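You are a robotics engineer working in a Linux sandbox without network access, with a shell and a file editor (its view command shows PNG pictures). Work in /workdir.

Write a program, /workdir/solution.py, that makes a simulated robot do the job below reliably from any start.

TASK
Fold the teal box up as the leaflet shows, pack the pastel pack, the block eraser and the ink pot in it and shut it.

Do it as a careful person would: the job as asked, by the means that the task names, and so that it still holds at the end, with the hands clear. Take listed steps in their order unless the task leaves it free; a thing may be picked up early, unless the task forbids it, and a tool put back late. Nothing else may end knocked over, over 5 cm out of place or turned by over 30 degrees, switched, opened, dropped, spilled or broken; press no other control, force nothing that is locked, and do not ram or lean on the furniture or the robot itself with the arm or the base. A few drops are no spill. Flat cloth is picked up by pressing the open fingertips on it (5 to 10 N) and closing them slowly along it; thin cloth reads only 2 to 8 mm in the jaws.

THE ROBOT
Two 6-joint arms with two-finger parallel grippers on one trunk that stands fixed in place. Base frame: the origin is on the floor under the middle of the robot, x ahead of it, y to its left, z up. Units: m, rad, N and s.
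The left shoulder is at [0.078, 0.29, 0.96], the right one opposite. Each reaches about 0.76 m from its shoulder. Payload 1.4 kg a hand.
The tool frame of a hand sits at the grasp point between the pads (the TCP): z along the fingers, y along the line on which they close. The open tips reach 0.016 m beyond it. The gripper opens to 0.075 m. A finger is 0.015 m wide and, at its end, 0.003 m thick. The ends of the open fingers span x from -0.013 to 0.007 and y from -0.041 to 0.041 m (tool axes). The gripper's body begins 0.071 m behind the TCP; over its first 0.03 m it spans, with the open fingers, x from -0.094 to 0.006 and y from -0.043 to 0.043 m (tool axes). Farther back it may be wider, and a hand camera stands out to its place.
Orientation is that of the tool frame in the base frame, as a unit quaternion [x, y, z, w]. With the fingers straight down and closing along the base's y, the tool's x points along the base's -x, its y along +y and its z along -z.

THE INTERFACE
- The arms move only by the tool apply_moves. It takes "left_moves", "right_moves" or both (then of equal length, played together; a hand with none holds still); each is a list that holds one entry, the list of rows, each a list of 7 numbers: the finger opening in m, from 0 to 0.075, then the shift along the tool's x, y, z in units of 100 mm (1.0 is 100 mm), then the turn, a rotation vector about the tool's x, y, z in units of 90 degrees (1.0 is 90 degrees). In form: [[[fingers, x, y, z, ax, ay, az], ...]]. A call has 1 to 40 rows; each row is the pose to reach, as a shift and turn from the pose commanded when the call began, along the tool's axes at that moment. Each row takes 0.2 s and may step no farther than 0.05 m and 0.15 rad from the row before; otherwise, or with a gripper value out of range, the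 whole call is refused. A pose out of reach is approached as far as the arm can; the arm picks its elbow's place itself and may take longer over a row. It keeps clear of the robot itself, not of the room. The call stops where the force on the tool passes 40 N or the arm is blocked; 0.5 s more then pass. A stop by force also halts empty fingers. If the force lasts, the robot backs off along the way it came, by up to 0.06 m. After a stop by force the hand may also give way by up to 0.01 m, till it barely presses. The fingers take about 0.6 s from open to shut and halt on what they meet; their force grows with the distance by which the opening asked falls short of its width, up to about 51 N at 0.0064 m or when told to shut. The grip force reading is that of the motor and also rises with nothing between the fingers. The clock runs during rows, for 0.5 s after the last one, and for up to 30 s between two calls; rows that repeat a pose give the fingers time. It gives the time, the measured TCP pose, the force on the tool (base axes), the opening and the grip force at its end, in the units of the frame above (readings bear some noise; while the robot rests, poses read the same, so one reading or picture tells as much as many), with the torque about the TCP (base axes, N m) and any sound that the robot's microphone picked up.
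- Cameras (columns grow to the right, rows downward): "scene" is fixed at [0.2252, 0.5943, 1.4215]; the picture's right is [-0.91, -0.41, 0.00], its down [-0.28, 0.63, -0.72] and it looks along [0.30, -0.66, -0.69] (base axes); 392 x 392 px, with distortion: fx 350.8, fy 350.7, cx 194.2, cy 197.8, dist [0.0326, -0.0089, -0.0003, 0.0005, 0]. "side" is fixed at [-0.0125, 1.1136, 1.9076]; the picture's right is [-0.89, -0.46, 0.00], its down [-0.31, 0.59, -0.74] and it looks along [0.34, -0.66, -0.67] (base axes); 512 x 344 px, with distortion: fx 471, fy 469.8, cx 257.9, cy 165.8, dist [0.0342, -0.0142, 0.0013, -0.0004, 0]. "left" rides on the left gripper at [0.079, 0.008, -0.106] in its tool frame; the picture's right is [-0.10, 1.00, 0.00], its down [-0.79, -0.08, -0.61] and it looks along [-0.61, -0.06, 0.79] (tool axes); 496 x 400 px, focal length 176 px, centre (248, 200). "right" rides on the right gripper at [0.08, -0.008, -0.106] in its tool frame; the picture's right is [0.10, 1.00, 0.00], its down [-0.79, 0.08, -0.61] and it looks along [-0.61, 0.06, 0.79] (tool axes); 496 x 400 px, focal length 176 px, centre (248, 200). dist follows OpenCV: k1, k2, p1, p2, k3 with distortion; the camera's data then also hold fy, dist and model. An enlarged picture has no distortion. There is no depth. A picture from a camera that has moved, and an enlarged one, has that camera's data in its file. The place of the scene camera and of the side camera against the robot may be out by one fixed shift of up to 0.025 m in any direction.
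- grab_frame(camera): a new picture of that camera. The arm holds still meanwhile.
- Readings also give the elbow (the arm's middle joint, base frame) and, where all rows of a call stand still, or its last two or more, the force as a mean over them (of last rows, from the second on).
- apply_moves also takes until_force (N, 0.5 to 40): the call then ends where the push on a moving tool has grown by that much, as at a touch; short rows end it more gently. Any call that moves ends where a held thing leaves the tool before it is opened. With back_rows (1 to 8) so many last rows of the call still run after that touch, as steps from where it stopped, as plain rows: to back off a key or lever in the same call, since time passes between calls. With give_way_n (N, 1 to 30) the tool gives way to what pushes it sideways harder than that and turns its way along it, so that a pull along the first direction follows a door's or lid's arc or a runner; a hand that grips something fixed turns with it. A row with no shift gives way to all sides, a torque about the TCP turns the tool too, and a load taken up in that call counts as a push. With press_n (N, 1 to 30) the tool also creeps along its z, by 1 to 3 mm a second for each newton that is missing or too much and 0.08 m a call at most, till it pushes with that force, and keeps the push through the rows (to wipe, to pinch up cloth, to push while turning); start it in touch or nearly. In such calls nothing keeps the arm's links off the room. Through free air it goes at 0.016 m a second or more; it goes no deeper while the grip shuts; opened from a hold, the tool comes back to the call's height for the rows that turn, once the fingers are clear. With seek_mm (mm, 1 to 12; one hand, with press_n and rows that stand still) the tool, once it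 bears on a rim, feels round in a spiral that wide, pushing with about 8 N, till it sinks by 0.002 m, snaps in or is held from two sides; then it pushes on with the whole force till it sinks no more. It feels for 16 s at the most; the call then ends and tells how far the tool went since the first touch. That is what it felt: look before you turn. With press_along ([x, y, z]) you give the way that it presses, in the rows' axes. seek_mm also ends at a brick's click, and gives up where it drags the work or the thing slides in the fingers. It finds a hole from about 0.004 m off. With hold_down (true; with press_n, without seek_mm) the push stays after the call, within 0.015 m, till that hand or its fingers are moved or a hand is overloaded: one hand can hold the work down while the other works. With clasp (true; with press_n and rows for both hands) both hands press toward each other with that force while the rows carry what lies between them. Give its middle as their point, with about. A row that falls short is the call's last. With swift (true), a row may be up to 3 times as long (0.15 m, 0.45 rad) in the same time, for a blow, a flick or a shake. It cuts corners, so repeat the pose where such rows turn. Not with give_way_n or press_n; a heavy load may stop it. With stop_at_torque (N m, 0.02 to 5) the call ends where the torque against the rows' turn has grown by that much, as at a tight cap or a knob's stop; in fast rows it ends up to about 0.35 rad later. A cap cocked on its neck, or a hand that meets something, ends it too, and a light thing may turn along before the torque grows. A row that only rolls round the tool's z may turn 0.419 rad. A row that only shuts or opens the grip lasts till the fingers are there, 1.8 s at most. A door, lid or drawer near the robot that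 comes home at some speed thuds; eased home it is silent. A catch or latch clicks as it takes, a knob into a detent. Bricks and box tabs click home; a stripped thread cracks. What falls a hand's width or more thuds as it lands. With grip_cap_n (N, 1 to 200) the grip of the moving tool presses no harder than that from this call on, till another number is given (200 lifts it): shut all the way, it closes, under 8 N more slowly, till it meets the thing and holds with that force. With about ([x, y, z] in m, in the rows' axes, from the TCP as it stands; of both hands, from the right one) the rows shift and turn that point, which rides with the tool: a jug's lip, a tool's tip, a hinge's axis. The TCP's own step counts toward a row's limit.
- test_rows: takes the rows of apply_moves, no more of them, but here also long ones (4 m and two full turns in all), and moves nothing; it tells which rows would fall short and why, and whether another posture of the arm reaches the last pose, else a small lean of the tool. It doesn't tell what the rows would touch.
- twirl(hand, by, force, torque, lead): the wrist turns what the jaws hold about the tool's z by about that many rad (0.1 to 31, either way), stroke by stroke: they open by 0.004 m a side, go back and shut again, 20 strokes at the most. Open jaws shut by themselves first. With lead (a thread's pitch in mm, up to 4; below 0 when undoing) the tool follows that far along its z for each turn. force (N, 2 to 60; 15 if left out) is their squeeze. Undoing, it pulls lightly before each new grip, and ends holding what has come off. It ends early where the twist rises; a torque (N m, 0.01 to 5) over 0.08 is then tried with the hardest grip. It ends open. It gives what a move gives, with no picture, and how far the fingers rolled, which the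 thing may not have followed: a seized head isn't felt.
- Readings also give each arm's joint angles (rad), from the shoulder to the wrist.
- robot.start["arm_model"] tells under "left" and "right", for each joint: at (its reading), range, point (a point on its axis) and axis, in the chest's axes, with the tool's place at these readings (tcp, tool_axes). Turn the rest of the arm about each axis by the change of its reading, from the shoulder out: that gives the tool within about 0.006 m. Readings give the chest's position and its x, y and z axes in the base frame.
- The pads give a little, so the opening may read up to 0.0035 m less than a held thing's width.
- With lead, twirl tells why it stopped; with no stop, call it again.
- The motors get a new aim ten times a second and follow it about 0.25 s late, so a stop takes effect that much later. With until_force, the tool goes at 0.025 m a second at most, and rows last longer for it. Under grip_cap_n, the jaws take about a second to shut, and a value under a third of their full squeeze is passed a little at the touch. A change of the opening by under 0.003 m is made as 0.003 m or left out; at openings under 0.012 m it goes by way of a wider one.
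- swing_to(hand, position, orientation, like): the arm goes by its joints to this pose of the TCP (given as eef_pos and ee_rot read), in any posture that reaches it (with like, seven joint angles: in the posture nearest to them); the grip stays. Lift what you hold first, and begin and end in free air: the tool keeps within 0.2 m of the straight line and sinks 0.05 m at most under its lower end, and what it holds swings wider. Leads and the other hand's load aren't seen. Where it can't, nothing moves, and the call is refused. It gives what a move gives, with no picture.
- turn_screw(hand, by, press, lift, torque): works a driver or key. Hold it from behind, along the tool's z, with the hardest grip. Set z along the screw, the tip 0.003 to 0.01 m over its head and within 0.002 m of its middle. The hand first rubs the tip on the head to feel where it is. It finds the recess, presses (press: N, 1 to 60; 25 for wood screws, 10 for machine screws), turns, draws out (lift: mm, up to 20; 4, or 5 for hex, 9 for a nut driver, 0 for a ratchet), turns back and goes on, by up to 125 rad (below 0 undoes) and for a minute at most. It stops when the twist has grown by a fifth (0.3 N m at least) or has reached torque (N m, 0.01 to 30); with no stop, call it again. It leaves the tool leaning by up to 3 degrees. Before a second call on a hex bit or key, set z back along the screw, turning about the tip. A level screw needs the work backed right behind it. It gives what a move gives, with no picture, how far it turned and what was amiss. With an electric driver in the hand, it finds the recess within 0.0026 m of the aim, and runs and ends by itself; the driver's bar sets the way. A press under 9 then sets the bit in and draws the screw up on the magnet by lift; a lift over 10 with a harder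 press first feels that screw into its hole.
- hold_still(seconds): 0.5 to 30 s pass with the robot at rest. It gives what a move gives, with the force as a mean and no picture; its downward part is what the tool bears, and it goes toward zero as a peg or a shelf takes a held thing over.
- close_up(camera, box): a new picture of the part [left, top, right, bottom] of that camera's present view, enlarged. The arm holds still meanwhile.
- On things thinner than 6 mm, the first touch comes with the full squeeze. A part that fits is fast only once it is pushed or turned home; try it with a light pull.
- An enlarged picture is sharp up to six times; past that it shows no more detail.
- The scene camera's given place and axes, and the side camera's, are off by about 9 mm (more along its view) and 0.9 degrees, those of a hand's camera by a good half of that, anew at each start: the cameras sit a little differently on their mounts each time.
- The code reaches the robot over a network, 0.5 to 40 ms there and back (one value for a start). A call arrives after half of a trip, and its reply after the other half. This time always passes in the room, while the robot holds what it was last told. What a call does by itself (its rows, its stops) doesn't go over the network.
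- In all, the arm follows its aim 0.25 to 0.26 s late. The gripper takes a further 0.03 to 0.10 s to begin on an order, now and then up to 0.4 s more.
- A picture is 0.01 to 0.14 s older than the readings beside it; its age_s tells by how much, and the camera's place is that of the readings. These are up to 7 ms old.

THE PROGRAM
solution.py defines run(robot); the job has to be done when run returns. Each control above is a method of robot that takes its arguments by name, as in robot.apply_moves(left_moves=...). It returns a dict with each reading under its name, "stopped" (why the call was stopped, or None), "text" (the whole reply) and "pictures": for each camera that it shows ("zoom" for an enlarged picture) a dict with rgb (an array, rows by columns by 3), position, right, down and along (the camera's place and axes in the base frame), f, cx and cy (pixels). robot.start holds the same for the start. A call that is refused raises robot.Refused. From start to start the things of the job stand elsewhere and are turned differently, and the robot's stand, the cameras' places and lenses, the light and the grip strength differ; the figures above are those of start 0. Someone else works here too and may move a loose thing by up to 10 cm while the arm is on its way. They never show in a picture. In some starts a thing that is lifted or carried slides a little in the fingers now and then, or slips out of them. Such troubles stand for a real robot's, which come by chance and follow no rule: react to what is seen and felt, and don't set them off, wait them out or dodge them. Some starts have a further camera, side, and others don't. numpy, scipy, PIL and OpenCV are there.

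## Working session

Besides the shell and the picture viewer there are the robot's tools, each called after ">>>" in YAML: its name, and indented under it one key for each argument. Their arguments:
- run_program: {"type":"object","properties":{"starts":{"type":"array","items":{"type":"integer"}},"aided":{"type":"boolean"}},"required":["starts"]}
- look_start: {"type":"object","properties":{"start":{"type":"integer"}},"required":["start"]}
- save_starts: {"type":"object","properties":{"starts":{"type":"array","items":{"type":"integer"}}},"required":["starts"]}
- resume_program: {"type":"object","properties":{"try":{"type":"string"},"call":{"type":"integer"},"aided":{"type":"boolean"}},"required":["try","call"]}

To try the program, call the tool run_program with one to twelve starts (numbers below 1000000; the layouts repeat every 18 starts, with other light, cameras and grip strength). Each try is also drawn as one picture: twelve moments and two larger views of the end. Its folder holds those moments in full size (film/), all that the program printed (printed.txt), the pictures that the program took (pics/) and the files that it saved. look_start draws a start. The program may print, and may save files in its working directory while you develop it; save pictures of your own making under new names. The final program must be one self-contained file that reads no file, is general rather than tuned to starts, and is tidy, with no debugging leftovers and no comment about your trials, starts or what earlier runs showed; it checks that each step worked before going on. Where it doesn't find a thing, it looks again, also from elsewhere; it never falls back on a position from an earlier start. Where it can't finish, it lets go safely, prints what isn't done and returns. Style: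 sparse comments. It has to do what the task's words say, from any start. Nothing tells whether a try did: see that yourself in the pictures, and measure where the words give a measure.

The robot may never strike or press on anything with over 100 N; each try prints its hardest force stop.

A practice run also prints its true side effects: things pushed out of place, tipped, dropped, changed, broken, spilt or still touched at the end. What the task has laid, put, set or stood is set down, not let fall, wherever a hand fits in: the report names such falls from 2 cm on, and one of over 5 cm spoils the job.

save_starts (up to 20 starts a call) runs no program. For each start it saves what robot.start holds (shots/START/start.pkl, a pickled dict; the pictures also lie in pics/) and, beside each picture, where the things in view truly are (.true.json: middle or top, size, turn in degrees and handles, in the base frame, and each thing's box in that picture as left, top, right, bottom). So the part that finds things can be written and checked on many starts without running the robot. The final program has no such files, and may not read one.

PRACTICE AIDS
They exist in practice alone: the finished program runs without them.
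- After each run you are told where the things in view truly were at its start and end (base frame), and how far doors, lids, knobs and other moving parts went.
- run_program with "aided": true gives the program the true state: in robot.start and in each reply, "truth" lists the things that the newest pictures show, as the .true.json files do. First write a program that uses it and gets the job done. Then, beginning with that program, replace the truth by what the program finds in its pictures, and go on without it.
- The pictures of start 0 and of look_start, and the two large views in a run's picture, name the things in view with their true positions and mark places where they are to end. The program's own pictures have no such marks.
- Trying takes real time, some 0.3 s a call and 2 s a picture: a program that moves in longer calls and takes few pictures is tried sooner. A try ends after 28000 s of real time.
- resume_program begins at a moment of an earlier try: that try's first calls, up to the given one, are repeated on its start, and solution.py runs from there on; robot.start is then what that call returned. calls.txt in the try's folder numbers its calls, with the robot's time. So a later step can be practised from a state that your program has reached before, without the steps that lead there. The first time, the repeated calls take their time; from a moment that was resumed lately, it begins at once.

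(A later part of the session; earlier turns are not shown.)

```bash
cd /workdir && sed -n 460,900p src/e_job.py
```

```text
            stages = [(90, 22, 7, 0.04)]
        else:
            self.push_front(1, 0)
            stages = [(15, 10, 6, 0), (45, 8, 5, 0.04), (80, 8, 4, 0.065), (90, 22, 8, 0.06)]
            stages = [stage for stage in stages if sum(stage[:2]) > self.angle('top') + self.angle('inner')]
        self.expect('top', 50, 0, 60)
        self.expect('inner', 55, 0, 68)
        for top, inner, force, gap in stages + [(90, 45, 7, 0.036)]:
            self.shove(hand, [self.rim(front=90, top=top, inner=inner) - 0.003 * U], force, gap=gap)
            say('roll %d %d' % (top, inner), hand) if D.verbose else 0  #D
        if hand.at[2] > 0.034:
            raise Trouble('the inner wall does not go down')
        hand.go(dict(EASE, p=vec(-0.041, 0.06, 0.012), R=self.front_axes(0), gap=0.028, pace=0.004, push=-2 * UP))
        for _ in range(3):
            say('low', hand)  #D
            hand.go(dict(EASE, p=vec(-0.047, 0.06, 0.007), gap=0.02, grip=None, pace=0.004),
                    dict(p=vec(-0.056, 0.06, 0.008), gap=0.0094, grip=0, rows=4), dict(rows=4))
            say('pinch', hand)  #D
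            if hand.opening < 0.0115:
                break
        self.lock_front(hand, self.hands[-1])

    def lock_front(self, hand, other):
        """One hand keeps the fold shut, the other presses its tabs into the floor."""
        clicks = self.clicks
        hand.go(dict(push=-3 * UP, rows=4), grip_cap_n=8)
        self.withdraw(other, 0.02, 0.045)
        for u in -0.061, -0.065, -0.057, -0.071:
            spot = vec(u, -0.07, 0.048)
            over = dict(p=spot + 0.02 * UP, R=turn(U, 18) @ self.facing(), gap=0, pace=0.02)
            other.go(over)
            self.peek(other, dict(dict.fromkeys(LOCKED, 89), top=72, inner=108))
            other.go(over)
            other.settle(0.002)
            other.go(dict(p=spot, pace=0.005))
            for force in 6, 20:
                if other.at[2] > 0.035:
                    other.go(dict(push=-force * UP), dict(rows=2))
            say('press', other, hand)  #D
            if other.at[2] > 0.032:
                hand.go(dict(gap=0.014, grip=None, rows=4), dict(gap=0.0094, grip=0, rows=5), grip_cap_n=200)
                say('again', other, hand)  #D
            other.go(EASE, dict(p=spot + 0.025 * UP))
            if self.clicks >= clicks + 2:
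                break
        hand.finger = 0
        other.park()
        self.unsettle(0.004, 2)
        self.withdraw(hand, 0.07, 0.09)
        if self.clicks > clicks:
            self.locked()
        self.expect('front', self.angle('front'), 35, 93)
        self.look(hand)
        if self.angle('front') > 83:
            self.locked()

    def locked(self):
        for name in LOCKED:
            self.angles[name] = 89.3
            self.leeway.pop(name, None)
            self.unsure.pop(name, None)

    def fold_front(self):
        if self.angle('front') < 20:
            self.berth(0.38, 0.11, -0.145)
            self.rock()
            return
        if self.hands[-1].grip is None:
            self.berth(0.385, 0.11, -0.075)
        if sum(map(self.angle, ROLL)) < 42:
            self.raise_front()
        else:
            self.roll_front()

    def pin_down(self):
        self.hold(self.hands[-1], vec(-0.012, -0.058, 2 * HALF), -V, -20 * UP, 90, (17, 25, 10))

    def raise_back(self):
        """Lifts the lid by its left wing, held so lightly that it turns between the fingers."""
        hand, course = self.hands[1], np.linspace(self.angle('back'), 94, 8)

        def pose(angle, pitch):
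            T = self.blank.frames({**self.angles, 'back': angle, 'left wing': 90})['left wing']
            return apply(T, vec(0.165, 0.113, 0)), self.facing(pitch)

        def poses(start, end):
            return [pose(*step) for step in zip(course, np.linspace(start, end, 8))]

        self.pin_down()
        hand.finger = 0
        way = first(way for way in itertools.product((5, 15, 25), (56, 50, 44, 38, 32))
                    if hand.reaches([backed(poses(*way)[0])] + poses(*way), margin=0.14))
        log('plan back', way)  #D
        self.straddle(hand, lambda: poses(*way)[0], 0.036)
        hand.go(dict(gap=0.003, grip=0, rows=6), grip_cap_n=10)
        self.expect('back', 45, 0, 65)
        self.expect('left wing', 92, 75, 110)
        self.unsettle(0.005, 2)
        stops = trail(poses(*way), pace=0.012)
        hand.go(*(dict(stop, push=2 * turn(V, -angle) @ UP) for stop, angle in zip(stops[1:], course[1:])))
        say('raised', hand)  #D
        self.call('hold_still', seconds=12)
        hand.go(*(dict(stop, push=ZERO) for stop, angle in zip(stops[::-1], course[::-1]) if angle > 50))
        self.withdraw(hand, 0.036)
        self.look(hand)

    def fold_flap(self):
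        """Takes the flap between the fingers and rolls it in while the lid sinks and the box slides back."""
        hand, now, last = self.hands[1], self.angle('flap'), 120

        def pose(tilt, back, lid, flap, slide=0):
            depth = 0.233 + 0.006 * np.clip((flap - 90) / 60, 0, 1)
            p, R = self.grasp('flap', vec(depth, 0.015, 0), -U, -1, tilt, dict(back=back, lid=lid, flap=flap))
            return p + slide * U, R

        def start(tilt, lead):
            back, lid = self.angle('back'), self.angle('lid')
            return pose(tilt, back, lid, self.angle('flap'))[0], pose(tilt, back, lid, now + lead)[1]

        def course(lead, slide):
            return np.linspace((self.angle('back'), self.angle('lid'), now + lead, 0), (12, 0, last, slide), 8)

        def plans():
            for lead, tilt in itertools.product(range(0, 60, 4), (-12, -25)):
                poses = [backed(start(tilt, lead)), start(tilt, lead)]
                if hand.reaches(poses, margin=0.12):
                    for slide in 0, 0.03, 0.06:
                        if hand.reaches(poses + [pose(tilt, *a) for a in course(lead, slide)], margin=0.12):
                            yield tilt, lead, slide

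        self.hands[-1].park()
        hand.finger = 0
        tilt, lead, slide = first(plans())
        log('plan flap', tilt, lead, last, slide)  #D
        self.straddle(hand, lambda: start(tilt, lead), 0.065)
        poses = [pose(tilt, *a) for a in course(lead, slide)]
        self.expect('back', 30, 0, 70)
        self.expect('lid', 8, 0, 40)
        self.expect('flap', 0.52 * last, 0, 110)
        say('straddled', hand)  #D
        hand.go(dict(gap=0.004, rows=8, push=-2 * UP))
        say('forked', hand)  #D
        for part in poses[:3], poses[3:6], poses[6:]:
            hand.go(*trail(part, pace=0.01))
            say('rolled', hand)  #D
        self.call('hold_still', seconds=12)
        hand.go(*trail((pose(tilt, *a, slide) for a in np.linspace((12, 0, last), (30, 0, 0.52 * last), 4)), pace=0.012))
        self.withdraw(hand, 0.03, 0.06)
        self.state[:3] = apply(self.box(), slide * U)
        self.unsettle(0.015, 3)
        self.look(hand)

    def glance(self, hand, thing):
        """Looks for a thing, and at the box and the other things too where they show."""
        view, thing.pose = self.peek(hand), None
        for other in self.things:
            self.spot(hand, view, other, 0.42 if other is thing else 0.72)
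        return thing.pose is not None

    def find(self, thing):
        for s, x, y in (-1, 0.33, -0.12), (-1, 0.42, -0.18), (-1, 0.3, 0.07), (1, 0.3, 0.15), (1, 0.42, 0.22):
            hand = self.hands[s]
            self.hands[-s].park()
            hand.go(*hand.leave(), dict(q=hand.overhead(x, y), gap=0.075))
            if self.glance(hand, thing):
                return
        raise Trouble(f'the {thing.name} was not found')

    def hindrances(self, thing):
        tops = lattice(np.linspace(-0.5, 0.5, 5), np.linspace(-0.5, 0.5, 5), [1])
        points = np.vstack([self.blank.cloud(self.angles), self.blank.surface(self.angles)] + [
            apply(self.lies(other), other.size * tops) for other in self.things if other is not thing and other.pose is not None])
        return points[points[:, 2] > 0.008]

    def drops(self, thing, points, grip):
        """The roomiest places in the box near a thing's own, with the hand's yaw and the room left to the fingers."""
        (pitch, start, width), drops = grip, []
        places = lattice(np.linspace(-0.032, 0.032, 9), np.linspace(-0.064, 0.064, 17), [0.005])
        places = places[KDTree(points[:, :2]).query(places[:, :2])[0] > thing.size[0] / 2 + 0.005]
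        for place, end in itertools.product(sorted(places, key=lambda p: norm(p - thing.slot))[:45], range(-30, 140, 15)):
            T = frame(turn(UP, end - start) @ self.lies(thing)[:3, :3], place)
            gap = (abs(apply(np.linalg.inv(T), points)) - thing.size / 2)[:, :2].max(1).min()
            if gap > 0.005 and apply(T, thing.corners)[:, 0].max() < 0.054:
                room = spare(points, (place, turn(UP, end) @ self.facing(pitch)), width + 0.01)
                merit = min(gap, 0.012) + min(room, 0.006) - 0.3 * norm(place - thing.slot) - 2e-5 * abs(end - 75)
                drops.append((merit, place, end, room))
        return [drop[1:] for drop in sorted(drops, key=lambda drop: -drop[0])[:60]]

    def carries(self, hand, thing):
        """Ways to lift a thing into the box: the hand's poses and the width gripped."""
        T, points = self.lies(thing), self.hindrances(thing)
        here = T[:3, 3] + 0.002 * UP
        grips = [(pitch, wrap(bearing(*T[:2, 0]) + 90 * k - 45) + 45, thing.size[1 - k % 2])
                 for pitch in outward(4, -28, 40) for k in range(4) if thing.size[1 - k % 2] < 0.06]
        grips.sort(key=lambda g: abs(g[0]) + 0.1 * abs(g[1] - 45) + 600 * g[2])
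        for need, (pitch, start, width) in itertools.product((0.005, 0), grips):
            pick = here, turn(UP, start) @ self.facing(pitch)
            if spare(points, pick, width + 0.018) < need or not hand.reaches([raised(pick, 0.06), pick], margin=0.14):
                continue
            for there, end, room in self.drops(thing, points, (pitch, start, width)):
                corner = vec(there[0], here[1], here[2])
                stations = (here, start), ((here + corner) / 2, (start + end) / 2), (corner, end), (there, end)
                over = [(p + 0.055 * UP, turn(UP, a) @ self.facing(pitch)) for p, a in stations]
                poses = [pick, *over, (there, over[-1][1])]
                if room > need and hand.solve(*over[-1], margin=0.14) is not None and min(
                        spare(points, pose, width + 0.01) for pose in over) > need and hand.reaches(poses, margin=0.14):
                    log('  drop', mm([room]))  #D
                    yield poses, width

    def fetches(self, hand, thing):
        """Ways to slide a thing to a handier place: gripped if it is tall, else under the shut fingertips."""
        here, points, back = self.lies(thing)[:3, 3], self.hindrances(thing), np.linalg.inv(self.box())
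        shoulder, tall = apply(back, hand.chain.point[0]), thing.size[2] > 0.025
        places = apply(back, lattice(np.arange(max(self.edge + 0.06, 0.3), 0.55, 0.015), np.arange(-0.3, 0.05, 0.015),
                                     [self.state[2]]))
        paths = np.linspace(here, places, 8)
        room = np.minimum(self.room(apply(self.box(), paths), but=thing), KDTree(points[:, :2]).query(paths[..., :2])[0])
        free = room.min(0) >= min(norm(thing.size[:2]) / 2, room[0, 0] - 0.003)
        merit = room[-1].clip(max=0.06) - 0.3 * abs(norm((places - shoulder)[:, :2]) - 0.4) - 0.1 * norm(places - here)
        heading, own = bearing(*(here - shoulder)[:2]), bearing(*self.lies(thing)[:2, 0])
        swings = sorted((0, -15, 15), key=lambda swing: tall * abs(wrap(heading + swing - own, 90)))
        for i in [i for i in np.argsort(-merit) if free[i] and norm(places[i] - here) > 0.025][:40:4]:
            for pitch, swing, roll in itertools.product(outward(3, -36, 63), swings, [0] if tall else (-90, 90, 0)):
                R = turn(UP, heading + swing) @ self.facing(pitch, roll)
                reach = R[:, 2] * [0.016, 0.016, 0] + 0.008 * UP if tall else thing.size[2] * UP
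                poses = [(p + reach, R) for p in np.linspace(here, places[i], 3)]
                way = [raised(poses[0], 0.025), *poses, raised(poses[-1], 0.025)]
                if min(spare(points, pose, 0.06 * tall) for pose in poses) > 0.004 and hand.reaches(way, margin=0.08):
                    yield poses, thing.size[0] * tall

    def handlings(self, hand, thing):
        return itertools.chain(self.carries(hand, thing), self.fetches(hand, thing))

    def transfer(self, hand, thing, poses, width):
        pick, *way, put = poses
        fetching = len(way) == 1
        gap = 0 if width == 0 else 0.07 if fetching else min(width + 0.022, 0.075)
        hand.go(*trail([raised(pick, thing.size[2] + 0.008 - pick[0][2])], gap=gap, pace=0.012))
        hand.settle(0.002)
        hand.go(*trail([pick], pace=0.008), dict(push=-(4 if width == 0 else 1.5 * (not fetching)) * UP, rows=2))
        thing.pose = None
        if width:
            hand.go(dict(gap=width, grip=0, rows=9), grip_cap_n=8)
        say('took', hand)  #D
        if width == 0 or -0.006 < hand.opening - width < 0.016:
            if fetching:
                hand.go(*trail([*way, put], pace=0.01))
            else:
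                hand.go(dict(push=ZERO), *trail(way[:1], pace=0.015), *trail(way[1:], pace=0.025))
                say('over', hand)  #D
                if hand.opening > width - 0.006:
                    self.peek(hand)
                    hand.go(*trail(way[-1:]))
                    hand.settle(0.002)
                    hand.go(*trail([put], pace=0.008), dict(push=-2 * UP, rows=2))
        say('put', hand)  #D
        p, gap = hand.goal[0], gap if fetching else max(width, hand.opening) + 0.012
        hand.go(dict(gap=gap, grip=None, rows=4), grip_cap_n=200)
        hand.go(dict(EASE, p=p + (0.025 if fetching else 0.055) * UP, pace=0.012))
        hand.go(*hand.leave(), dict(gap=0.075))
        self.glance(hand, thing)

    def take(self, hand, thing):
        """Goes above a thing until a look from there bears the plan out, and then moves it."""
        self.hands[-hand.side].park()
        poses = None
        for _ in range(4):
            before, (poses, width) = poses, first(self.handlings(hand, thing))
            log('plan', thing.name, len(poses), mm([width]), *('%.0f/%.0f' % (bearing(*R[:2, 1]) - 90, np.degrees(np.arccos(-R[2, 2]))) for _, R in (poses[0], poses[-1])), mm(poses[-1][0][:2]))  #D
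            p, R = poses[0]
            near = before and norm(p - before[0][0]) < 0.025 and norm(R[:, 2] - before[0][1][:, 2]) < 0.5
            if not near or norm(rotvec(R.T @ before[0][1])) > 0.5:
                hand.go(*hand.route(p + (hand.above(p, R, 0, None)[0] - p) * 0.4, R, 0.075))
            if near:
                return self.transfer(hand, thing, poses, width)
            hand.settle()
            if not self.glance(hand, thing) or thing.packed:
                return

    def pack(self):
        """Takes the next thing into the box, or at least nearer."""
        loose = [thing for thing in self.things if not thing.packed]
        for thing in loose:
            if thing.pose is None:
                return self.find(thing)
        y = max([0.1] + [thing.pose[1, 3] + 0.15 for thing in loose if thing.pose[1, 3] < self.state[1]])
        self.berth(0.365, y + 0.03 * (self.setbacks % 3), -0.06, lattice([0, 0.1], [-0.125], [0]))
        for hand in self.hands.values():
            hand.finger = 0
        self.take(*first((self.hands[s], thing) for s in (-1, 1) for thing in loose if any(self.handlings(self.hands[s], thing))))

    def lid_pose(self, back, lid, least=0):
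        """The shut fingers' edge on the lid's corner, so aslant that it keeps the box down; at last their tip on the lid."""
        T = self.blank.frames({'back': back, 'lid': lid})['lid']
        pitch = np.interp(back + lid, (50, 90, 130, 142, 159, 180), (least, 36, 48, 48, 25, 10))
        R = turn(V, -pitch) @ turn(U, -np.interp(lid, (15, 40), (25, 38))) @ self.facing()
        down = R[:, 2] / norm(R[::2, 2])
        down = down if back + lid < 90 + pitch else down[1] * V - T[:3, 0]
        return apply(T, vec(0.2265, 0.013, -HALF)) + 0.028 * down - 0.006 * R[:, 0], R

    def lower_lid(self):
        """The left hand pulls the lid over until the flap hangs above the front wall; the right one stops the box."""
        hand, helper = self.hands[1], self.hands[-1]
        R, stop = turn(V, -27) @ turn(U, 38) @ self.facing(0, 90), vec(-0.071, -0.028, 0.033)

        def pose(total, least=0):
            return self.lid_pose(min(90, total - lid), max(lid, total - 90), least)

        def ways():
            for least in range(0, 36, 3):
                poses = [pose(total, least) for total in np.linspace(back + lid, max(90, back + lid), 8)]
                behind = poses[0][0] - 0.028 * poses[0][1][:, 0], poses[0][1]
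                if hand.reaches([backed(behind, 0.05), behind] + poses):
                    yield [backed(behind, 0.05), behind] + poses

        hand.finger = 0
        self.let_go()
        back, lid = self.angle('back'), self.angle('lid')
        hand.go(*hand.route(*first(ways())[0], 0))
        hand.settle()
        self.peek(hand)
        helper.go(*helper.route(stop + vec(-0.008, 0, 0.03), R, 0))
        self.look(helper)
        helper.go(dict(p=stop - 0.006 * U, R=R, pace=0.01), dict(p=stop))
        helper.settle(0.002)
        back, lid = self.angle('back'), self.angle('lid')
        stops = trail(first(ways()), pace=0.008)
        self.expect('back', 90, 25, 92)
        self.expect('lid', 69, 0, 92)
        hand.go(*stops[:2], dict(stops[2], pace=0.005, push=-U), *stops[3:])
        for p, R in (pose(total) for total in (102, 114, 126) if total > back + lid + 4):
            self.shove(hand, [p], 2, R=R)
            say('lid', hand, helper)  #D
        rest = [pose(total) for total in (138, 148, 153) if total > back + lid]
        hand.go(*trail(rest, pace=0.006, bias=np.zeros(6), push=-1.5 * UP))
        for _ in range(4):
            felt = AJAR - 500 * (hand.at - self.lid_pose(90, AJAR)[0]) @ turn(V, 90 - AJAR)[:, 2]
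            self.expect('back', 90, 66, 92)
            self.expect('lid', felt, 44, 84)
            self.peek(hand)
            say('69 felt %.0f seen %.0f/%.0f' % (felt, self.angle('back'), self.angle('lid')), hand, helper)  #D
            lack = 90 + AJAR - self.angle('back') - self.angle('lid')
            if abs(lack) < 3:
                return
            hand.go(dict(p=hand.goal[0] - 0.0016 * np.clip(lack, -8, 8) * UP))
        if abs(lack) > 7:
            raise Trouble('the lid does not come down')

    def cage(self, lid, pitch, gap, lift=0):
        """A stop for the right hand: its far finger on the lid, the near one before the flap."""
        R = turn(V, -pitch) @ turn(U, 33) @ self.facing(0, 90)
        spot = apply(self.blank.frames({'back': 90, 'lid': lid})['lid'], vec(0.205, -0.055, -HALF))
        return dict(p=spot - 0.006 * R[:, 0] + lift * UP, R=R, gap=gap, pace=0.005)

    def tuck_flap(self):
        """The right hand takes the lid over and squeezes the flap in, against the left one behind the box."""
        hand, prop = self.hands[-1], self.hands[1]
        hand.finger, behind = -1, vec(0.0715, -0.04, 0.028)
        p = hand.goal[0]
        hand.go(dict(p=p - 0.01 * U), dict(p=p + vec(-0.015, -0.01, 0.075), pace=0.012), dict(self.cage(AJAR, 10, 0.06, 0.015), pace=0.01))
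        hand.settle(0.002)
        say('over', hand)  #D
        hand.go(dict(self.cage(AJAR, 10, 0.06), push=-1.2 * UP))
        p = prop.goal[0]
        prop.go(dict(EASE, p=p + 0.025 * UP, pace=0.008), dict(p=behind + vec(0.012, 0, 0.06), R=turn(U, -35) @ self.facing()),
                dict(p=behind + 0.012 * U, pace=0.015), dict(p=behind, pace=0.004))
        prop.settle(0.002)
        for force in 4.5, 5.5, 7:
            hand.go(dict(bias=hand.catch_up()))
            say('caged', hand, prop)  #D
            hand.go(dict(self.cage(AJAR, 12, 0.038), rows=4))
            self.play({hand: [dict(self.cage(AJAR, 36, 0.025), push=3 * U - 1.5 * UP, rows=8), dict(push=force * U - 1.5 * UP, rows=4)],
                       prop: [dict(push=-3 * U), dict(push=-force * U)]})
            say('tucked', hand, prop)  #D
            hand.go(dict(self.cage(75, 36, 0.024), push=hand.push - UP, pace=0.004))
            say('in', hand, prop)  #D
            self.play({hand: [dict(self.cage(78, 12, 0.024), push=-3 * UP, rows=6)], prop: [EASE]})
            say('upright', hand, prop)  #D
            hand.go(dict(self.cage(90, 0, 0.027), push=-2 * UP, rows=3))
            say('press', hand, prop)  #D
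            if hand.at[2] < 0.0545:
                hand.go(dict(push=-4 * UP))
                break
            hand.go(dict(EASE, gap=0.06, rows=3), dict(self.cage(AJAR - 2, 10, 0.06), push=-UP))
        prop.go(dict(p=behind + 0.012 * U), dict(p=behind + vec(0.02, 0, 0.07)))
        prop.park()
        self.call('hold_still', seconds=4)
        say('held', hand)  #D
        p = hand.goal[0]
        hand.go(dict(EASE, rows=3), dict(p=p + 0.02 * UP, pace=0.004), dict(p=p + vec(-0.02, 0, 0.12), pace=0.012))

    def shut(self):
        self.berth(0.36, 0.1, -0.06)
        self.lower_lid()
        self.tuck_flap()
        self.hands[-1].park()
        self.expect('back', 87, 25, 92)
        self.expect('lid', 92, 0, 98)
        self.expect('flap', 87, 25, 92)
        self.unsettle(0.015, 6)
        hand = self.hands[1]
        hand.go(dict(q=hand.overhead(0.3, self.state[1] + 0.1), gap=0.075))
        self.look(hand)

    def fold_side(self, s):
        if self.angle(SIDES[-s] + 'side') > 60:
            self.berth(0.36 if self.ahead > 0 else 0.43, 0.11, -0.03, self.finger_room(s, 'side'))
        self.fold_up(s, 'side')

    def fold_wing(self, s):
        self.berth(0.312, 0.09, 0.005, self.finger_room(s, 'wing'))
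        self.fold_up(s, 'wing')

    def steps(self):
        """What is to be done, how to tell that it is, and a step toward it."""
        def past(name, least):
            return lambda: self.angle(name) > least

        def packed(count):
            return lambda: sum(thing.packed for thing in self.things) >= count

        def berthed(step, *place):
            return lambda: (self.berth(*place), step())

        def cramped(s):
            return max(0, 0.005 - self.room(apply(self.box(), self.finger_room(s, 'side')), 0.025).min()), -s * self.ahead

        for s in sorted(SIDES, key=cramped):
            yield f'fold up the {SIDES[s]}side', past(SIDES[s] + 'side', 66), partial(self.fold_side, s)
        yield 'turn the lid away', lambda: self.ahead > 0, self.turn_round
        for s, (e, ear) in itertools.product((-1, 1), ((1, 'back ear'), (-1, 'front ear'))):
            yield (f'fold in the {SIDES[s]}{ear}', past(SIDES[s] + ear, 76),
                   berthed(partial(self.fold_ear, s, e), 0.365, 0.11, -0.03))
        yield 'roll in the front wall', lambda: min(map(self.angle, ROLL)) > 83, self.fold_front
        for s in SIDES:
            yield f'fold in the {SIDES[s]}wing', past(SIDES[s] + 'wing', 85), partial(self.fold_wing, s)
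        yield 'raise the back wall', past('back', 28), berthed(self.raise_back, 0.32, 0.1, -0.055)
        yield 'fold in the flap', past('flap', 48), berthed(self.fold_flap, 0.318, 0.1, 0)
        for count in 1, 2, 3:
            yield 'pack the things', packed(count), self.pack
        yield 'shut the lid', lambda: self.angle('back') + self.angle('lid') > 168, self.shut
```

```bash
cd /workdir && cat src/d_cell.py src/f_run.py src/h_dev.py
```

```text
# ---------------------------------------------------------------- the work cell

LASTING = np.radians(vec(1.5, 2.5, 2.5, 3, 3, 3))
LOCAL = np.radians(vec(0.3, 0.5, 0.6, 1, 0.8, 0.8))
MAP_CORNER, MAP_STEP, MAP_SIZE = vec(0.1, -0.45), 0.005, (160, 210)


class Cell:
    """Both arms and the box, with a running estimate of the box's place and of the arms' reading errors."""

    def __init__(self, robot):
        self.robot, self.blank = robot, Blank()
        self.angles, self.leeway, self.unsure, self.deepest = {}, {}, {}, {}
        self.clicks = self.setbacks = self.attempt = 0
        # State: box x, y, z, yaw; then each arm's lasting and local joint errors.
        self.state = np.r_[0.4, 0.1, 0.74, 0, np.zeros(24)]
        self.doubt = np.diag(np.r_[0.05, 0.05, 0.005, 0.1, LASTING, LOCAL, LASTING, LOCAL] ** 2)
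        self.hands = {s: Hand(self, name.strip(), robot.start) for s, name in SIDES.items()}
        self.things = [Thing('pastel pack', (0.045, 0.075, 0.017), 'yellow', (0, -0.046)),
                       Thing('block eraser', (0.028, 0.05, 0.016), 'pink', (0.03, 0.026)),
                       Thing('ink pot', (0.032, 0.032, 0.031), 'red', (-0.017, 0.054), cap=(0.0105, 0.0185))]

    def call(self, control, **arguments):
        try:
            reply = getattr(self.robot, control)(**arguments)
        except self.robot.Refused as refusal:
            self.halt(str(refusal))
        for hand in self.hands.values():
            if hand.name + '_eef_pos' in reply:
                hand.read(reply)
        self.clicks += ''.join(re.findall('heard:.*', reply['text'])).count('click')
        note(self, control, reply)  #D
        return reply

    def halt(self, why):
        for hand in self.hands.values():
            hand.resume()
            hand.adrift = True
        raise Trouble(why)

    def box(self, state=None):
        state = self.state if state is None else state
        return frame(turn(UP, np.degrees(state[3])), state[:3])

    def errors(self, hand):
        first = 4 if hand.side > 0 else 16
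        return np.arange(first, first + 6), np.arange(first + 6, first + 12)

    def offset(self, hand):
        return self.state[np.array(self.errors(hand))].sum(0)

    def unsettle(self, distance, degrees):
        """The box may have moved by about this much."""
        self.doubt[[0, 1, 3], [0, 1, 3]] += vec(distance, distance, np.radians(degrees)) ** 2

    def anchor(self, hand, q):
        """Swings a hand to these joint angles, which also makes the commanded pose known."""
        p, R, _ = hand.chain.forward(q)
        self.call('swing_to', hand=hand.name, position=p.tolist(),
                  orientation=Rotation.from_matrix(R).as_quat().tolist(), like=np.insert(q, 2, 0).tolist())
        hand.resume()
        hand.sent, hand.told, hand.adrift = frame(R, p), q, False

    def height(self):
        return max(self.blank.cloud(self.angles)[:, 2].max(), 0.06)

    def play(self, ways, **options):
        """Leads the hands through their stops, together."""
        before = {hand: dict(vars(hand)) for hand in ways}
        commands = {hand: [] for hand in ways}
        try:
            for stops in itertools.zip_longest(*ways.values(), fillvalue={}):
                count = max(hand.rows_for(stop) for hand, stop in zip(ways, stops))
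                for hand, stop in zip(ways, stops):
                    commands[hand] += hand.expand(stop, count)
        except Trouble:
            for hand in ways:
                vars(hand).update(before[hand])
            raise
        while any(commands.values()):
            splits = np.max([hand.strides(c) for hand, c in commands.items()], 0)
            for hand, c in commands.items():
                commands[hand] = [np.r_[(a + (b - a) * (i + 1) / n)[:6], b[6]]
                                  for a, b, n in zip([np.r_[hand.told, 0]] + c, c, splits) for i in range(n)]
            moves = {hand.name + '_moves': hand.rows(c[:40]) for hand, c in commands.items()}
            reply, options = self.call('apply_moves', **moves, **options), {}
            slip = re.search(r'stopped in row (\d+).*held thing left', reply['text'])
            commands = {hand: c[int(slip[1]) - 1 if slip else 40:] for hand, c in commands.items()}
            if slip:
                # Card that plays between loose fingers stops the call, and both arms then lose their lead.
                count = max(map(len, commands.values()))
                for hand in self.hands.values():
                    hand.sent, hand.told, hand.adrift = hand.tool, hand.q, True
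                    commands.setdefault(hand, [hand.command(hand.gap, hand.bias, hand.push)] * count)
            elif reply['stopped'] or 'out of reach' in reply['text']:
                self.halt('a move was cut short')

    def picture(self, camera):
        return View(self.call('grab_frame', camera=camera)['pictures'][camera])

    def camera(self, hand, x=None):
        """From the box's frame to the hand camera's; x holds a box place and joint errors."""
        x = np.r_[self.state[:4], self.offset(hand)] if x is None else x
        p, R, _ = hand.chain.forward(hand.q + x[4:10])
        return np.linalg.inv(frame(R, p) @ hand.mount) @ self.box(x)

    def calibrate(self, hand, view):
        """Shifts the camera's mount so that the open fingertips lie where they show."""
        tips = np.array([[0.006, s * 0.0396, TIP] for s in SIDES])

        def shown(shift):
            return view.pixel(apply(np.linalg.inv(hand.mount), tips - shift)).ravel()

        seen, shift = [view.fingertip(guess) for guess in shown(ZERO).reshape(2, 2)], ZERO
        if any(tip is None for tip in seen):
            return False
        for _ in range(3):
            J = np.array([shown(shift + d) - shown(shift) for d in np.eye(3) * 1e-4]).T / 1e-4
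            shift = shift + np.linalg.lstsq(J, np.ravel(seen) - shown(shift), rcond=None)[0]
        if norm(shift) > 0.02:
            return False
        hand.mount = frame(np.eye(3), shift) @ hand.mount
        return True

    def match(self, hand, view, x, doubt, angles, free, reaches, hidden=()):
        """Fits box place, joint errors (x) and the free hinges (name: doubt) to the edges in a view."""
        start = np.r_[self.state[:4], self.offset(hand), [angles.get(k, 0) for k in free]]
        x, skip = np.r_[x, start[10:]], self.blank.branch(hidden)
        prior = np.diag(np.r_[np.zeros(10), [d ** -2.0 for d in free.values()]])
        prior[:10, :10] = np.linalg.inv(doubt)
        probes = np.diag(np.r_[np.full(10, 1e-5), np.full(len(free), 1e-2)])

        def model(x):
            return self.camera(hand, x), {**angles, **dict(zip(free, x[10:]))}

        def misses(x):
            T, folds = model(x)
            P = np.einsum('nij,nj->ni', (T @ self.blank.stack(folds))[owner, :3], local)
            return ((view.pixel(P) - goal) * way).sum(1)

        for reach in reaches:
            owner, local, P, across = self.blank.outline(*model(x), view.focal)
            at, way, off, usable, found = view.edges(P, across, reach)
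            usable, found = usable & ~skip[owner], found & ~skip[owner]
            owner, local, way = owner[found], np.c_[local[found], np.ones(found.sum())], way[found]
            goal, blur = at[found] + off[found, None] * way, max(0.7, reach / 4)
            for _ in range(3):
                miss = misses(x)
                J = np.array([(misses(x + d) - miss) / d.sum() for d in probes]).T
                weight = 0.3 / (blur * (1 + (miss / blur) ** 2)) ** 2
                information = J.T @ (J * weight[:, None]) + prior
                x = x - np.linalg.solve(information, J.T @ (weight * miss) + prior @ (x - start))
        hits = int((abs(misses(x)) < 1.5).sum())
        return dict(x=x[:10], angles=model(x)[1], doubt=np.linalg.inv(information), free=list(free), hits=hits,
                    share=hits / max(usable.sum(), 1))

    def agreement(self, hand, view, x, angles):
        _, _, P, across = self.blank.outline(self.camera(hand, x), angles, view.focal)
        _, _, off, usable, found = view.edges(P, across, 3)
        return (found * np.exp(-(off / 2) ** 2) - 0.35 * usable).sum()

    def fit(self, hand, view, wide=False):
        """The best reading of a view, with the unsure hinges anywhere between their bounds."""
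        lasting, local = self.errors(hand)
        posture = np.r_[hand.q * [1, 1, 1, 1, 1, 0.5], hand.push / 15]
        kept = np.exp(-0.02 - norm(posture - hand.looked_from) / 0.8)
        self.state[local] *= kept
        self.doubt[local] *= kept
        self.doubt[:, local] *= kept
        self.doubt[local, local] += (1 - kept ** 2) * LOCAL ** 2
        hand.looked_from = posture
        pick = np.eye(28)[np.r_[0:4, lasting]] + np.r_[np.zeros((4, 28)), np.eye(28)[local]]
        doubt, ranges = pick @ self.doubt @ pick.T, self.unsure
        angles = {**self.angles, **{k: np.clip(self.angles.get(k, 0), *r) for k, r in ranges.items()}}
        folded = {k: d for k, d in self.leeway.items() if k not in ranges}
        best = self.match(hand, view, pick @ self.state, doubt, angles, folded, (12, 8, 5, 3), ranges)
        step, yaws = (0.025, (0, 0.12, -0.12, 0.25, -0.25)) if wide else (0.01, (0,))
        for yaw, way in itertools.product(yaws, (ZERO, U, -U, V, -V)):
            if best['share'] > 0.85 and best['hits'] > 100:
                break
            x = pick @ self.state + np.r_[step * way, yaw, np.zeros(6)]
            other = self.match(hand, view, x, doubt, angles, folded, (24, 14, 8, 5, 3), ranges)
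            best = max(best, other, key=lambda f: f['hits'])
        pairs = [(self.blank.parent[k], k) for k in ranges if self.blank.parent[k] in ranges and len(ranges) < 4]
        for names in pairs + [(k,) for k in ranges] * min(len(ranges), 2):
            scans = (np.linspace(*ranges[k], int(np.ptp(ranges[k]) / (1 + 2 * len(names))) + 2) for k in names)
            best['angles'] = max(({**best['angles'], **dict(zip(names, a))} for a in itertools.product(*scans)), key=lambda a: (
                self.agreement(hand, view, best['x'], a) - 0.04 * sum(abs(a[k] - angles[k]) for k in names)))
        if ranges:
            best = self.match(hand, view, best['x'], doubt, best['angles'],
                              {**folded, **dict.fromkeys(ranges, 8)}, (5, 3, 3))
        return dict(best, pick=pick, before=doubt)

    def accept(self, fit):
        pick, before = fit['pick'], fit['before']
        gain = self.doubt @ pick.T @ np.linalg.inv(before)
        self.state = self.state + gain @ (fit['x'] - pick @ self.state)
        self.doubt = self.doubt - gain @ (before - fit['doubt'][:10, :10]) @ gain.T
        self.doubt = (self.doubt + self.doubt.T) / 2
        self.angles, self.unsure = fit['angles'], {}
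        self.leeway.update(zip(fit['free'], np.hypot(np.diag(fit['doubt'])[10:] ** 0.5, 1.5).clip(2, 8)))

    def expect(self, name, angle, low, high):
        """A hinge is about to move; the next look reads it anew."""
        self.angles[name], self.unsure[name] = angle, (low, high)

    def look(self, hand):
        view = self.picture(hand.name)
        seen(self, hand, view)  #D
        fit = self.fit(hand, view)
        if fit['share'] < 0.7:
            doubt = self.doubt.copy()
            self.unsettle(0.03, 10)
            moved = self.fit(hand, view, wide=True)
            fit, self.doubt = (moved, self.doubt) if moved['hits'] > 1.15 * fit['hits'] else (fit, doubt)
        report(self, hand, view, fit)  #D
        if fit['hits'] < 40 or fit['share'] < 0.52:
            raise Trouble('the box is not seen where it should be')
        self.accept(fit)
        return view

    def peek(self, hand, held=None):
        """A look that counts only if it shows the box well; some hinges may be held at other angles meanwhile."""
        view, before = self.picture(hand.name), (self.angles, self.unsure)
        if held:
            self.angles, self.unsure = {**self.angles, **held}, {}
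        seen(self, hand, view)  #D
        fit = self.fit(hand, view)
        report(self, hand, view, fit)  #D
        if fit['hits'] > 60 and fit['share'] > 0.66:
            self.accept(fit)
        if held:
            self.angles, self.unsure = before
        return view

    def search(self, hand, view):
        """Seeks the box all over the table."""
        T = self.camera(hand) @ np.linalg.inv(self.box())
        votes = np.pad(np.where(view.teal > 0.3, 1, -1) * ~view.blocked, 1)
        places = lattice(np.arange(0.2, 0.65, 0.015), np.arange(-0.2, 0.4, 0.015), [self.state[2]])
        points, guesses = self.blank.surface(self.angles), []
        for yaw in range(-180, 180, 6):
            at = view.pixel(apply(T, places)[:, None] + points @ (T[:3, :3] @ turn(UP, yaw)).T)
            col, row = np.clip(at + 1.5, 0, np.array(votes.shape[::-1]) - 1).astype(int).T
            score = votes[row, col].sum(0)
            guesses.append((score.max(), *places[score.argmax(), :2], yaw))
        best, fits, before = max(guesses), [], self.state[:4].copy()
        reverse = max(g for g in guesses if abs(wrap(g[3] - best[3])) > 120)
        self.unsettle(0.05, 8)
        for x, y, yaw in (*before[:2], np.degrees(before[3])), best[1:], reverse[1:]:
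            self.state[[0, 1, 3]] = x, y, np.radians(yaw)
            fits.append((self.fit(hand, view), self.state[:4].copy()))
        fit, place = max(fits, key=lambda f: f[0]['hits'])
        good = fit['hits'] > 90 and fit['share'] > 0.65
        self.state[:4] = place if good else before
        if good:
            self.accept(fit)
        report(self, hand, view, fit)  #D
        return good

    def spot(self, hand, view, thing, least=0.45):
        """Whether a view shows the thing; its pose is noted then, in the box's frame once it lies within."""
        match, pose = thing.seek(view, self.camera(hand) @ np.linalg.inv(self.box()), self.state[2])
        spotted(self, hand, view, thing, match, pose)  #D
        if match < least or match < least + 0.25 and self.clearance(pose[None, :3, 3])[0] < 0:
            return False
        held = np.linalg.inv(self.box()) @ pose
        thing.packed = (abs(apply(held, thing.corners)) < (0.066, 0.104, 1)).all()
        thing.pose = held if thing.packed else pose
        return True

    def lies(self, thing):
        """Its pose in the box's frame."""
        return thing.pose if thing.packed else np.linalg.inv(self.box()) @ thing.pose

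    def chart(self, views):
        """Maps the table's front edge and each place's distance from the big things round the flat blank."""
        places = lattice(*map(range, MAP_SIZE), [0]) * MAP_STEP + np.r_[MAP_CORNER, self.state[2]]
        places, wood = apply(np.linalg.inv(self.box()), places).reshape(*MAP_SIZE, 3), 0
        for hand, view in views.items():
            at = view.pixel(apply(self.camera(hand), places)).astype('f4')
            wood = wood | cv2.remap(view.colour['wood'].astype('u1'), at, None, cv2.INTER_NEAREST)
        wood = cv2.morphologyEx(wood, cv2.MORPH_OPEN, np.ones((3, 3)))
        card = np.any([inside(places[..., :2], polygon) for polygon in self.blank.polygon.values()], 0)
        free = wood | cv2.dilate(card.astype('u1'), np.ones((5, 5)))
        lane = abs(np.arange(MAP_SIZE[1]) * MAP_STEP + MAP_CORNER[1] - 0.11) < 0.25
        starts = wood.argmax(0)[lane & wood.any(0) & (wood.argmax(0) == free.argmax(0))]
        row = int(np.mean(np.percentile(starts, (15, 70)))) if len(starts) else 30
        free[:row + 5] = 1
        taken = cv2.morphologyEx(1 - free, cv2.MORPH_OPEN, np.ones((13, 13)))
        self.distance = np.subtract(*(cv2.distanceTransform(a, cv2.DIST_L2, 5) for a in (1 - taken, taken))) * MAP_STEP
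        # The table's front face passes for a strip of its top.
        self.edge = MAP_CORNER[0] + row * MAP_STEP + 0.01

    def clearance(self, points):
        return map_coordinates(self.distance, ((points[..., :2] - MAP_CORNER) / MAP_STEP).T, order=1).T

    def room(self, points, tall=0, but=None):
        """How far each of these base places is from other things; from the big ones by tall less."""
        room = self.clearance(points) - tall
        for thing in self.things:
            if thing.pose is not None and not thing.packed and thing is not but:
                beyond = abs(apply(np.linalg.inv(thing.pose), points)) - thing.size / 2
                room = np.minimum(room, beyond[..., :2].max(-1))
        return room


def run(robot):
    job, steps = Job(robot), []
    try:
        job.begin()
        steps = list(job.steps())
        while steps:
            job.achieve(*steps[0])
            mark(job, '%02d' % (16 - len(steps)))  #D
            steps.pop(0)
        print('The box is folded, packed and shut.')
    except Trouble as trouble:
        print(f'Stopped: {trouble}. Not done: {", ".join(dict.fromkeys(step[0] for step in steps)) or "all of the job"}.')
    finally:
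        for _ in range(3):
            with suppress(Trouble):
                job.let_go()
import pickle, time
whole = run
np.set_printoptions(precision=3, suppress=True, linewidth=200)
class D: n = 0; ang = {}; said = {}; things = {}; box = None; t = 0; keep = True; red = 0.55; verbose = False; trial = lambda part: {'side': (10, 11), 'wing': (15, 12), 'flap': (0, 18)}[part]
def log(*a):
    with open('log.txt', 'a') as f: print(*a, file=f)
NAMES = {'front wall': 'front', 'wall top': 'top', 'inner wall': 'inner', 'back wall': 'back', 'lid flap': 'flap', 'left lid wing': 'left wing', 'right lid wing': 'right wing'}
def short(k): return ''.join(w[0] for w in k.split()).upper() if ' ' in k else k
def ints(x): return ','.join('%d' % round(v) for v in x)
def mm(x): return ints(np.array(x) * 1e3)
KNOWN = ('t:', 'left_', 'right_', 'chest', 'left joints', 'right joints', 'truth', 'stops so')
def note(cell, control, r):
    D.n += control != 'start'; D.t = r.get('t', D.t)
    for t in r.get('truth', []):
        n = t['name']; D.things[n] = t
        if n == 'teal box': D.box = t
        elif 'now' in t: D.ang[NAMES.get(n[9:], n[9:])] = t['now']
    if control in ('apply_moves', 'hold_still', 'swing_to'):
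        for l in r['text'].split('\n'):
            if l.strip() and not l.startswith(KNOWN): log('   >>', D.n, l[:220])
def changes():
    out = []
    if D.box:
        b = (*D.box['centre'][:2], wrap(D.box['yaw'] + 90), D.box['tilt'])
        o = D.said.get('box')
        if o is None or (abs(np.subtract(b, o)) > [0.0015, 0.0015, 0.5, 0.5]).any(): out.append('box %.3f %.3f %.0f t%.0f' % b); D.said['box'] = b
    for k, a in D.ang.items():
        if abs(a - D.said.get(k, 0)) > 1: out.append('%s %.0f' % (short(k), a)); D.said[k] = a
    return ' '.join(out)
def say(tag, *hands):
    log(D.n, tag, ' '.join('%s@%s e%s f%s g%.0f' % (h.name[0], mm(h.at), mm(h.at - h.goal[0]), ints(h.feel()), h.opening * 1e3) for h in hands), '|', changes())
def seen(cell, hand, view):
    if D.keep: pickle.dump(dict(state=snapshot(cell), hand=hand.side, rgb=view.rgb, f=view.focal, c=view.centre, truth=dict(D.ang)), open('look_%03d.pkl' % D.n, 'wb'))
def overlay(cell, hand, view, fit, k=2):
    im = cv2.resize(view.rgb[..., ::-1].copy(), None, fx=k, fy=k, interpolation=cv2.INTER_CUBIC)
    _, _, P, W = cell.blank.outline(cell.camera(hand, fit['x']), fit['angles'], view.focal); u, n, off, usable, found = view.edges(P, W, 3)
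    for p, a, b, o in zip(u, usable, found, off):
        if abs(p).max() < 2000: cv2.circle(im, tuple(np.round(((p + 0.5) * k - 0.5) * 16).astype(int).tolist()), 20, (0, 255, 255) if b and abs(o) < 1.5 else (0, 0, 255) if a else (255, 0, 255), -1, cv2.LINE_AA, 4)
    return im
def report(cell, hand, view, fit, *more):
    cv2.imwrite('fit_%03d.jpg' % D.n, overlay(cell, hand, view, fit))
    bad = ['%s %.0f(%.0f)' % (short(k), a, D.ang.get(k, np.nan)) for k, a in fit['angles'].items() if not abs(a - D.ang.get(k, -99)) < 2.5]
    log(D.n, 'look', hand.name[0], fit['hits'], '%.2f' % fit['share'], *bad, *more, '|', changes())
def truly(thing):
    t = D.things.get(thing.name)
    if not t or not D.box: return None
    a = D.box['yaw'] + 90
    return np.r_[(turn(UP, -a) @ (np.array(t['centre']) - D.box['centre']))[:2], t['yaw'] - a, t['centre'][2] - 0.74, t.get('tilt', 0)]
def spotted(cell, hand, view, thing, match, pose):
    out = ''
    if pose is not None:
        T = np.linalg.inv(cell.box()) @ pose; t = truly(thing)
        out = mm(T[:2, 3]) + ',%.0f' % bearing(*T[:2, 0])
        if t is not None: out += ' err %s,%.0f' % (mm(T[:2, 3] - t[:2]), wrap(bearing(*T[:2, 0]) - t[2], 90 if thing.name == 'ink pot' else 180)) + (' TILT %.0f' % t[4] if t[4] > 3 else '')
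    if D.keep: pickle.dump(dict(state=snapshot(cell), hand=hand.side, rgb=view.rgb, f=view.focal, c=view.centre, truth=truly(thing), name=thing.name), open('spot_%03d.pkl' % D.n, 'wb'))
    log(D.n, 'spot', hand.name[0], thing.name.split()[1], '%.2f' % match, out)
def snapshot(cell):
    return dict(cell={k: v for k, v in vars(cell).items() if k not in ('robot', 'hands', 'blank', 'things')}, things=[(t.pose, t.packed) for t in cell.things], hands={s: {k: v for k, v in vars(h).items() if k != 'cell'} | {'chain': vars(h.chain)} for s, h in cell.hands.items()}, D=dict(n=D.n, ang=D.ang))
def mark(cell, tag):
    pickle.dump(snapshot(cell), open('state_%s.pkl' % tag, 'wb')); log('MARK', tag, D.n, 't%.0f' % D.t, {short(k): round(v) for k, v in D.ang.items() if abs(v) > 1})
def restore(cls, robot, d):
    cell = cls(type('R', (), dict(start=pickle.load(open('/workdir/shots/0/start.pkl', 'rb'))))); vars(cell).update(d['cell']); cell.robot, cell.hands = robot, {}
    for t, p in zip(cell.things, d.get('things', [])): t.pose, t.packed = p
    for s, v in d['hands'].items():
        h = cell.hands[s] = Hand.__new__(Hand); vars(h).update(v); h.cell = cell; h.chain = Chain.__new__(Chain); vars(h.chain).update(v['chain'])
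    for h in cell.hands.values(): h.looked_from = np.resize(np.r_[h.looked_from, ZERO], 9)
    D.n = d['D']['n']; D.ang = dict(d['D']['ang'])
    return cell
def load(cls, robot, *paths):
    ds = [pickle.load(open('/workdir/runs/' + p, 'rb')) for p in paths]
    ds = [d.get('state', d) for d in ds]
    d = min(ds, key=lambda d: norm(d['hands'][1]['tool'][:3, 3] - robot.start['left_eef_pos']) + norm(d['hands'][-1]['tool'][:3, 3] - robot.start['right_eef_pos']))
    cell = restore(cls, robot, d); note(cell, 'start', robot.start); return cell
def guarded(main):
    def run(robot):
        try: main(robot)
        except Trouble as e: log('TROUBLE', e, D.n, changes())
        except Exception:
            import traceback; log(traceback.format_exc()[-900:])
    return run
```

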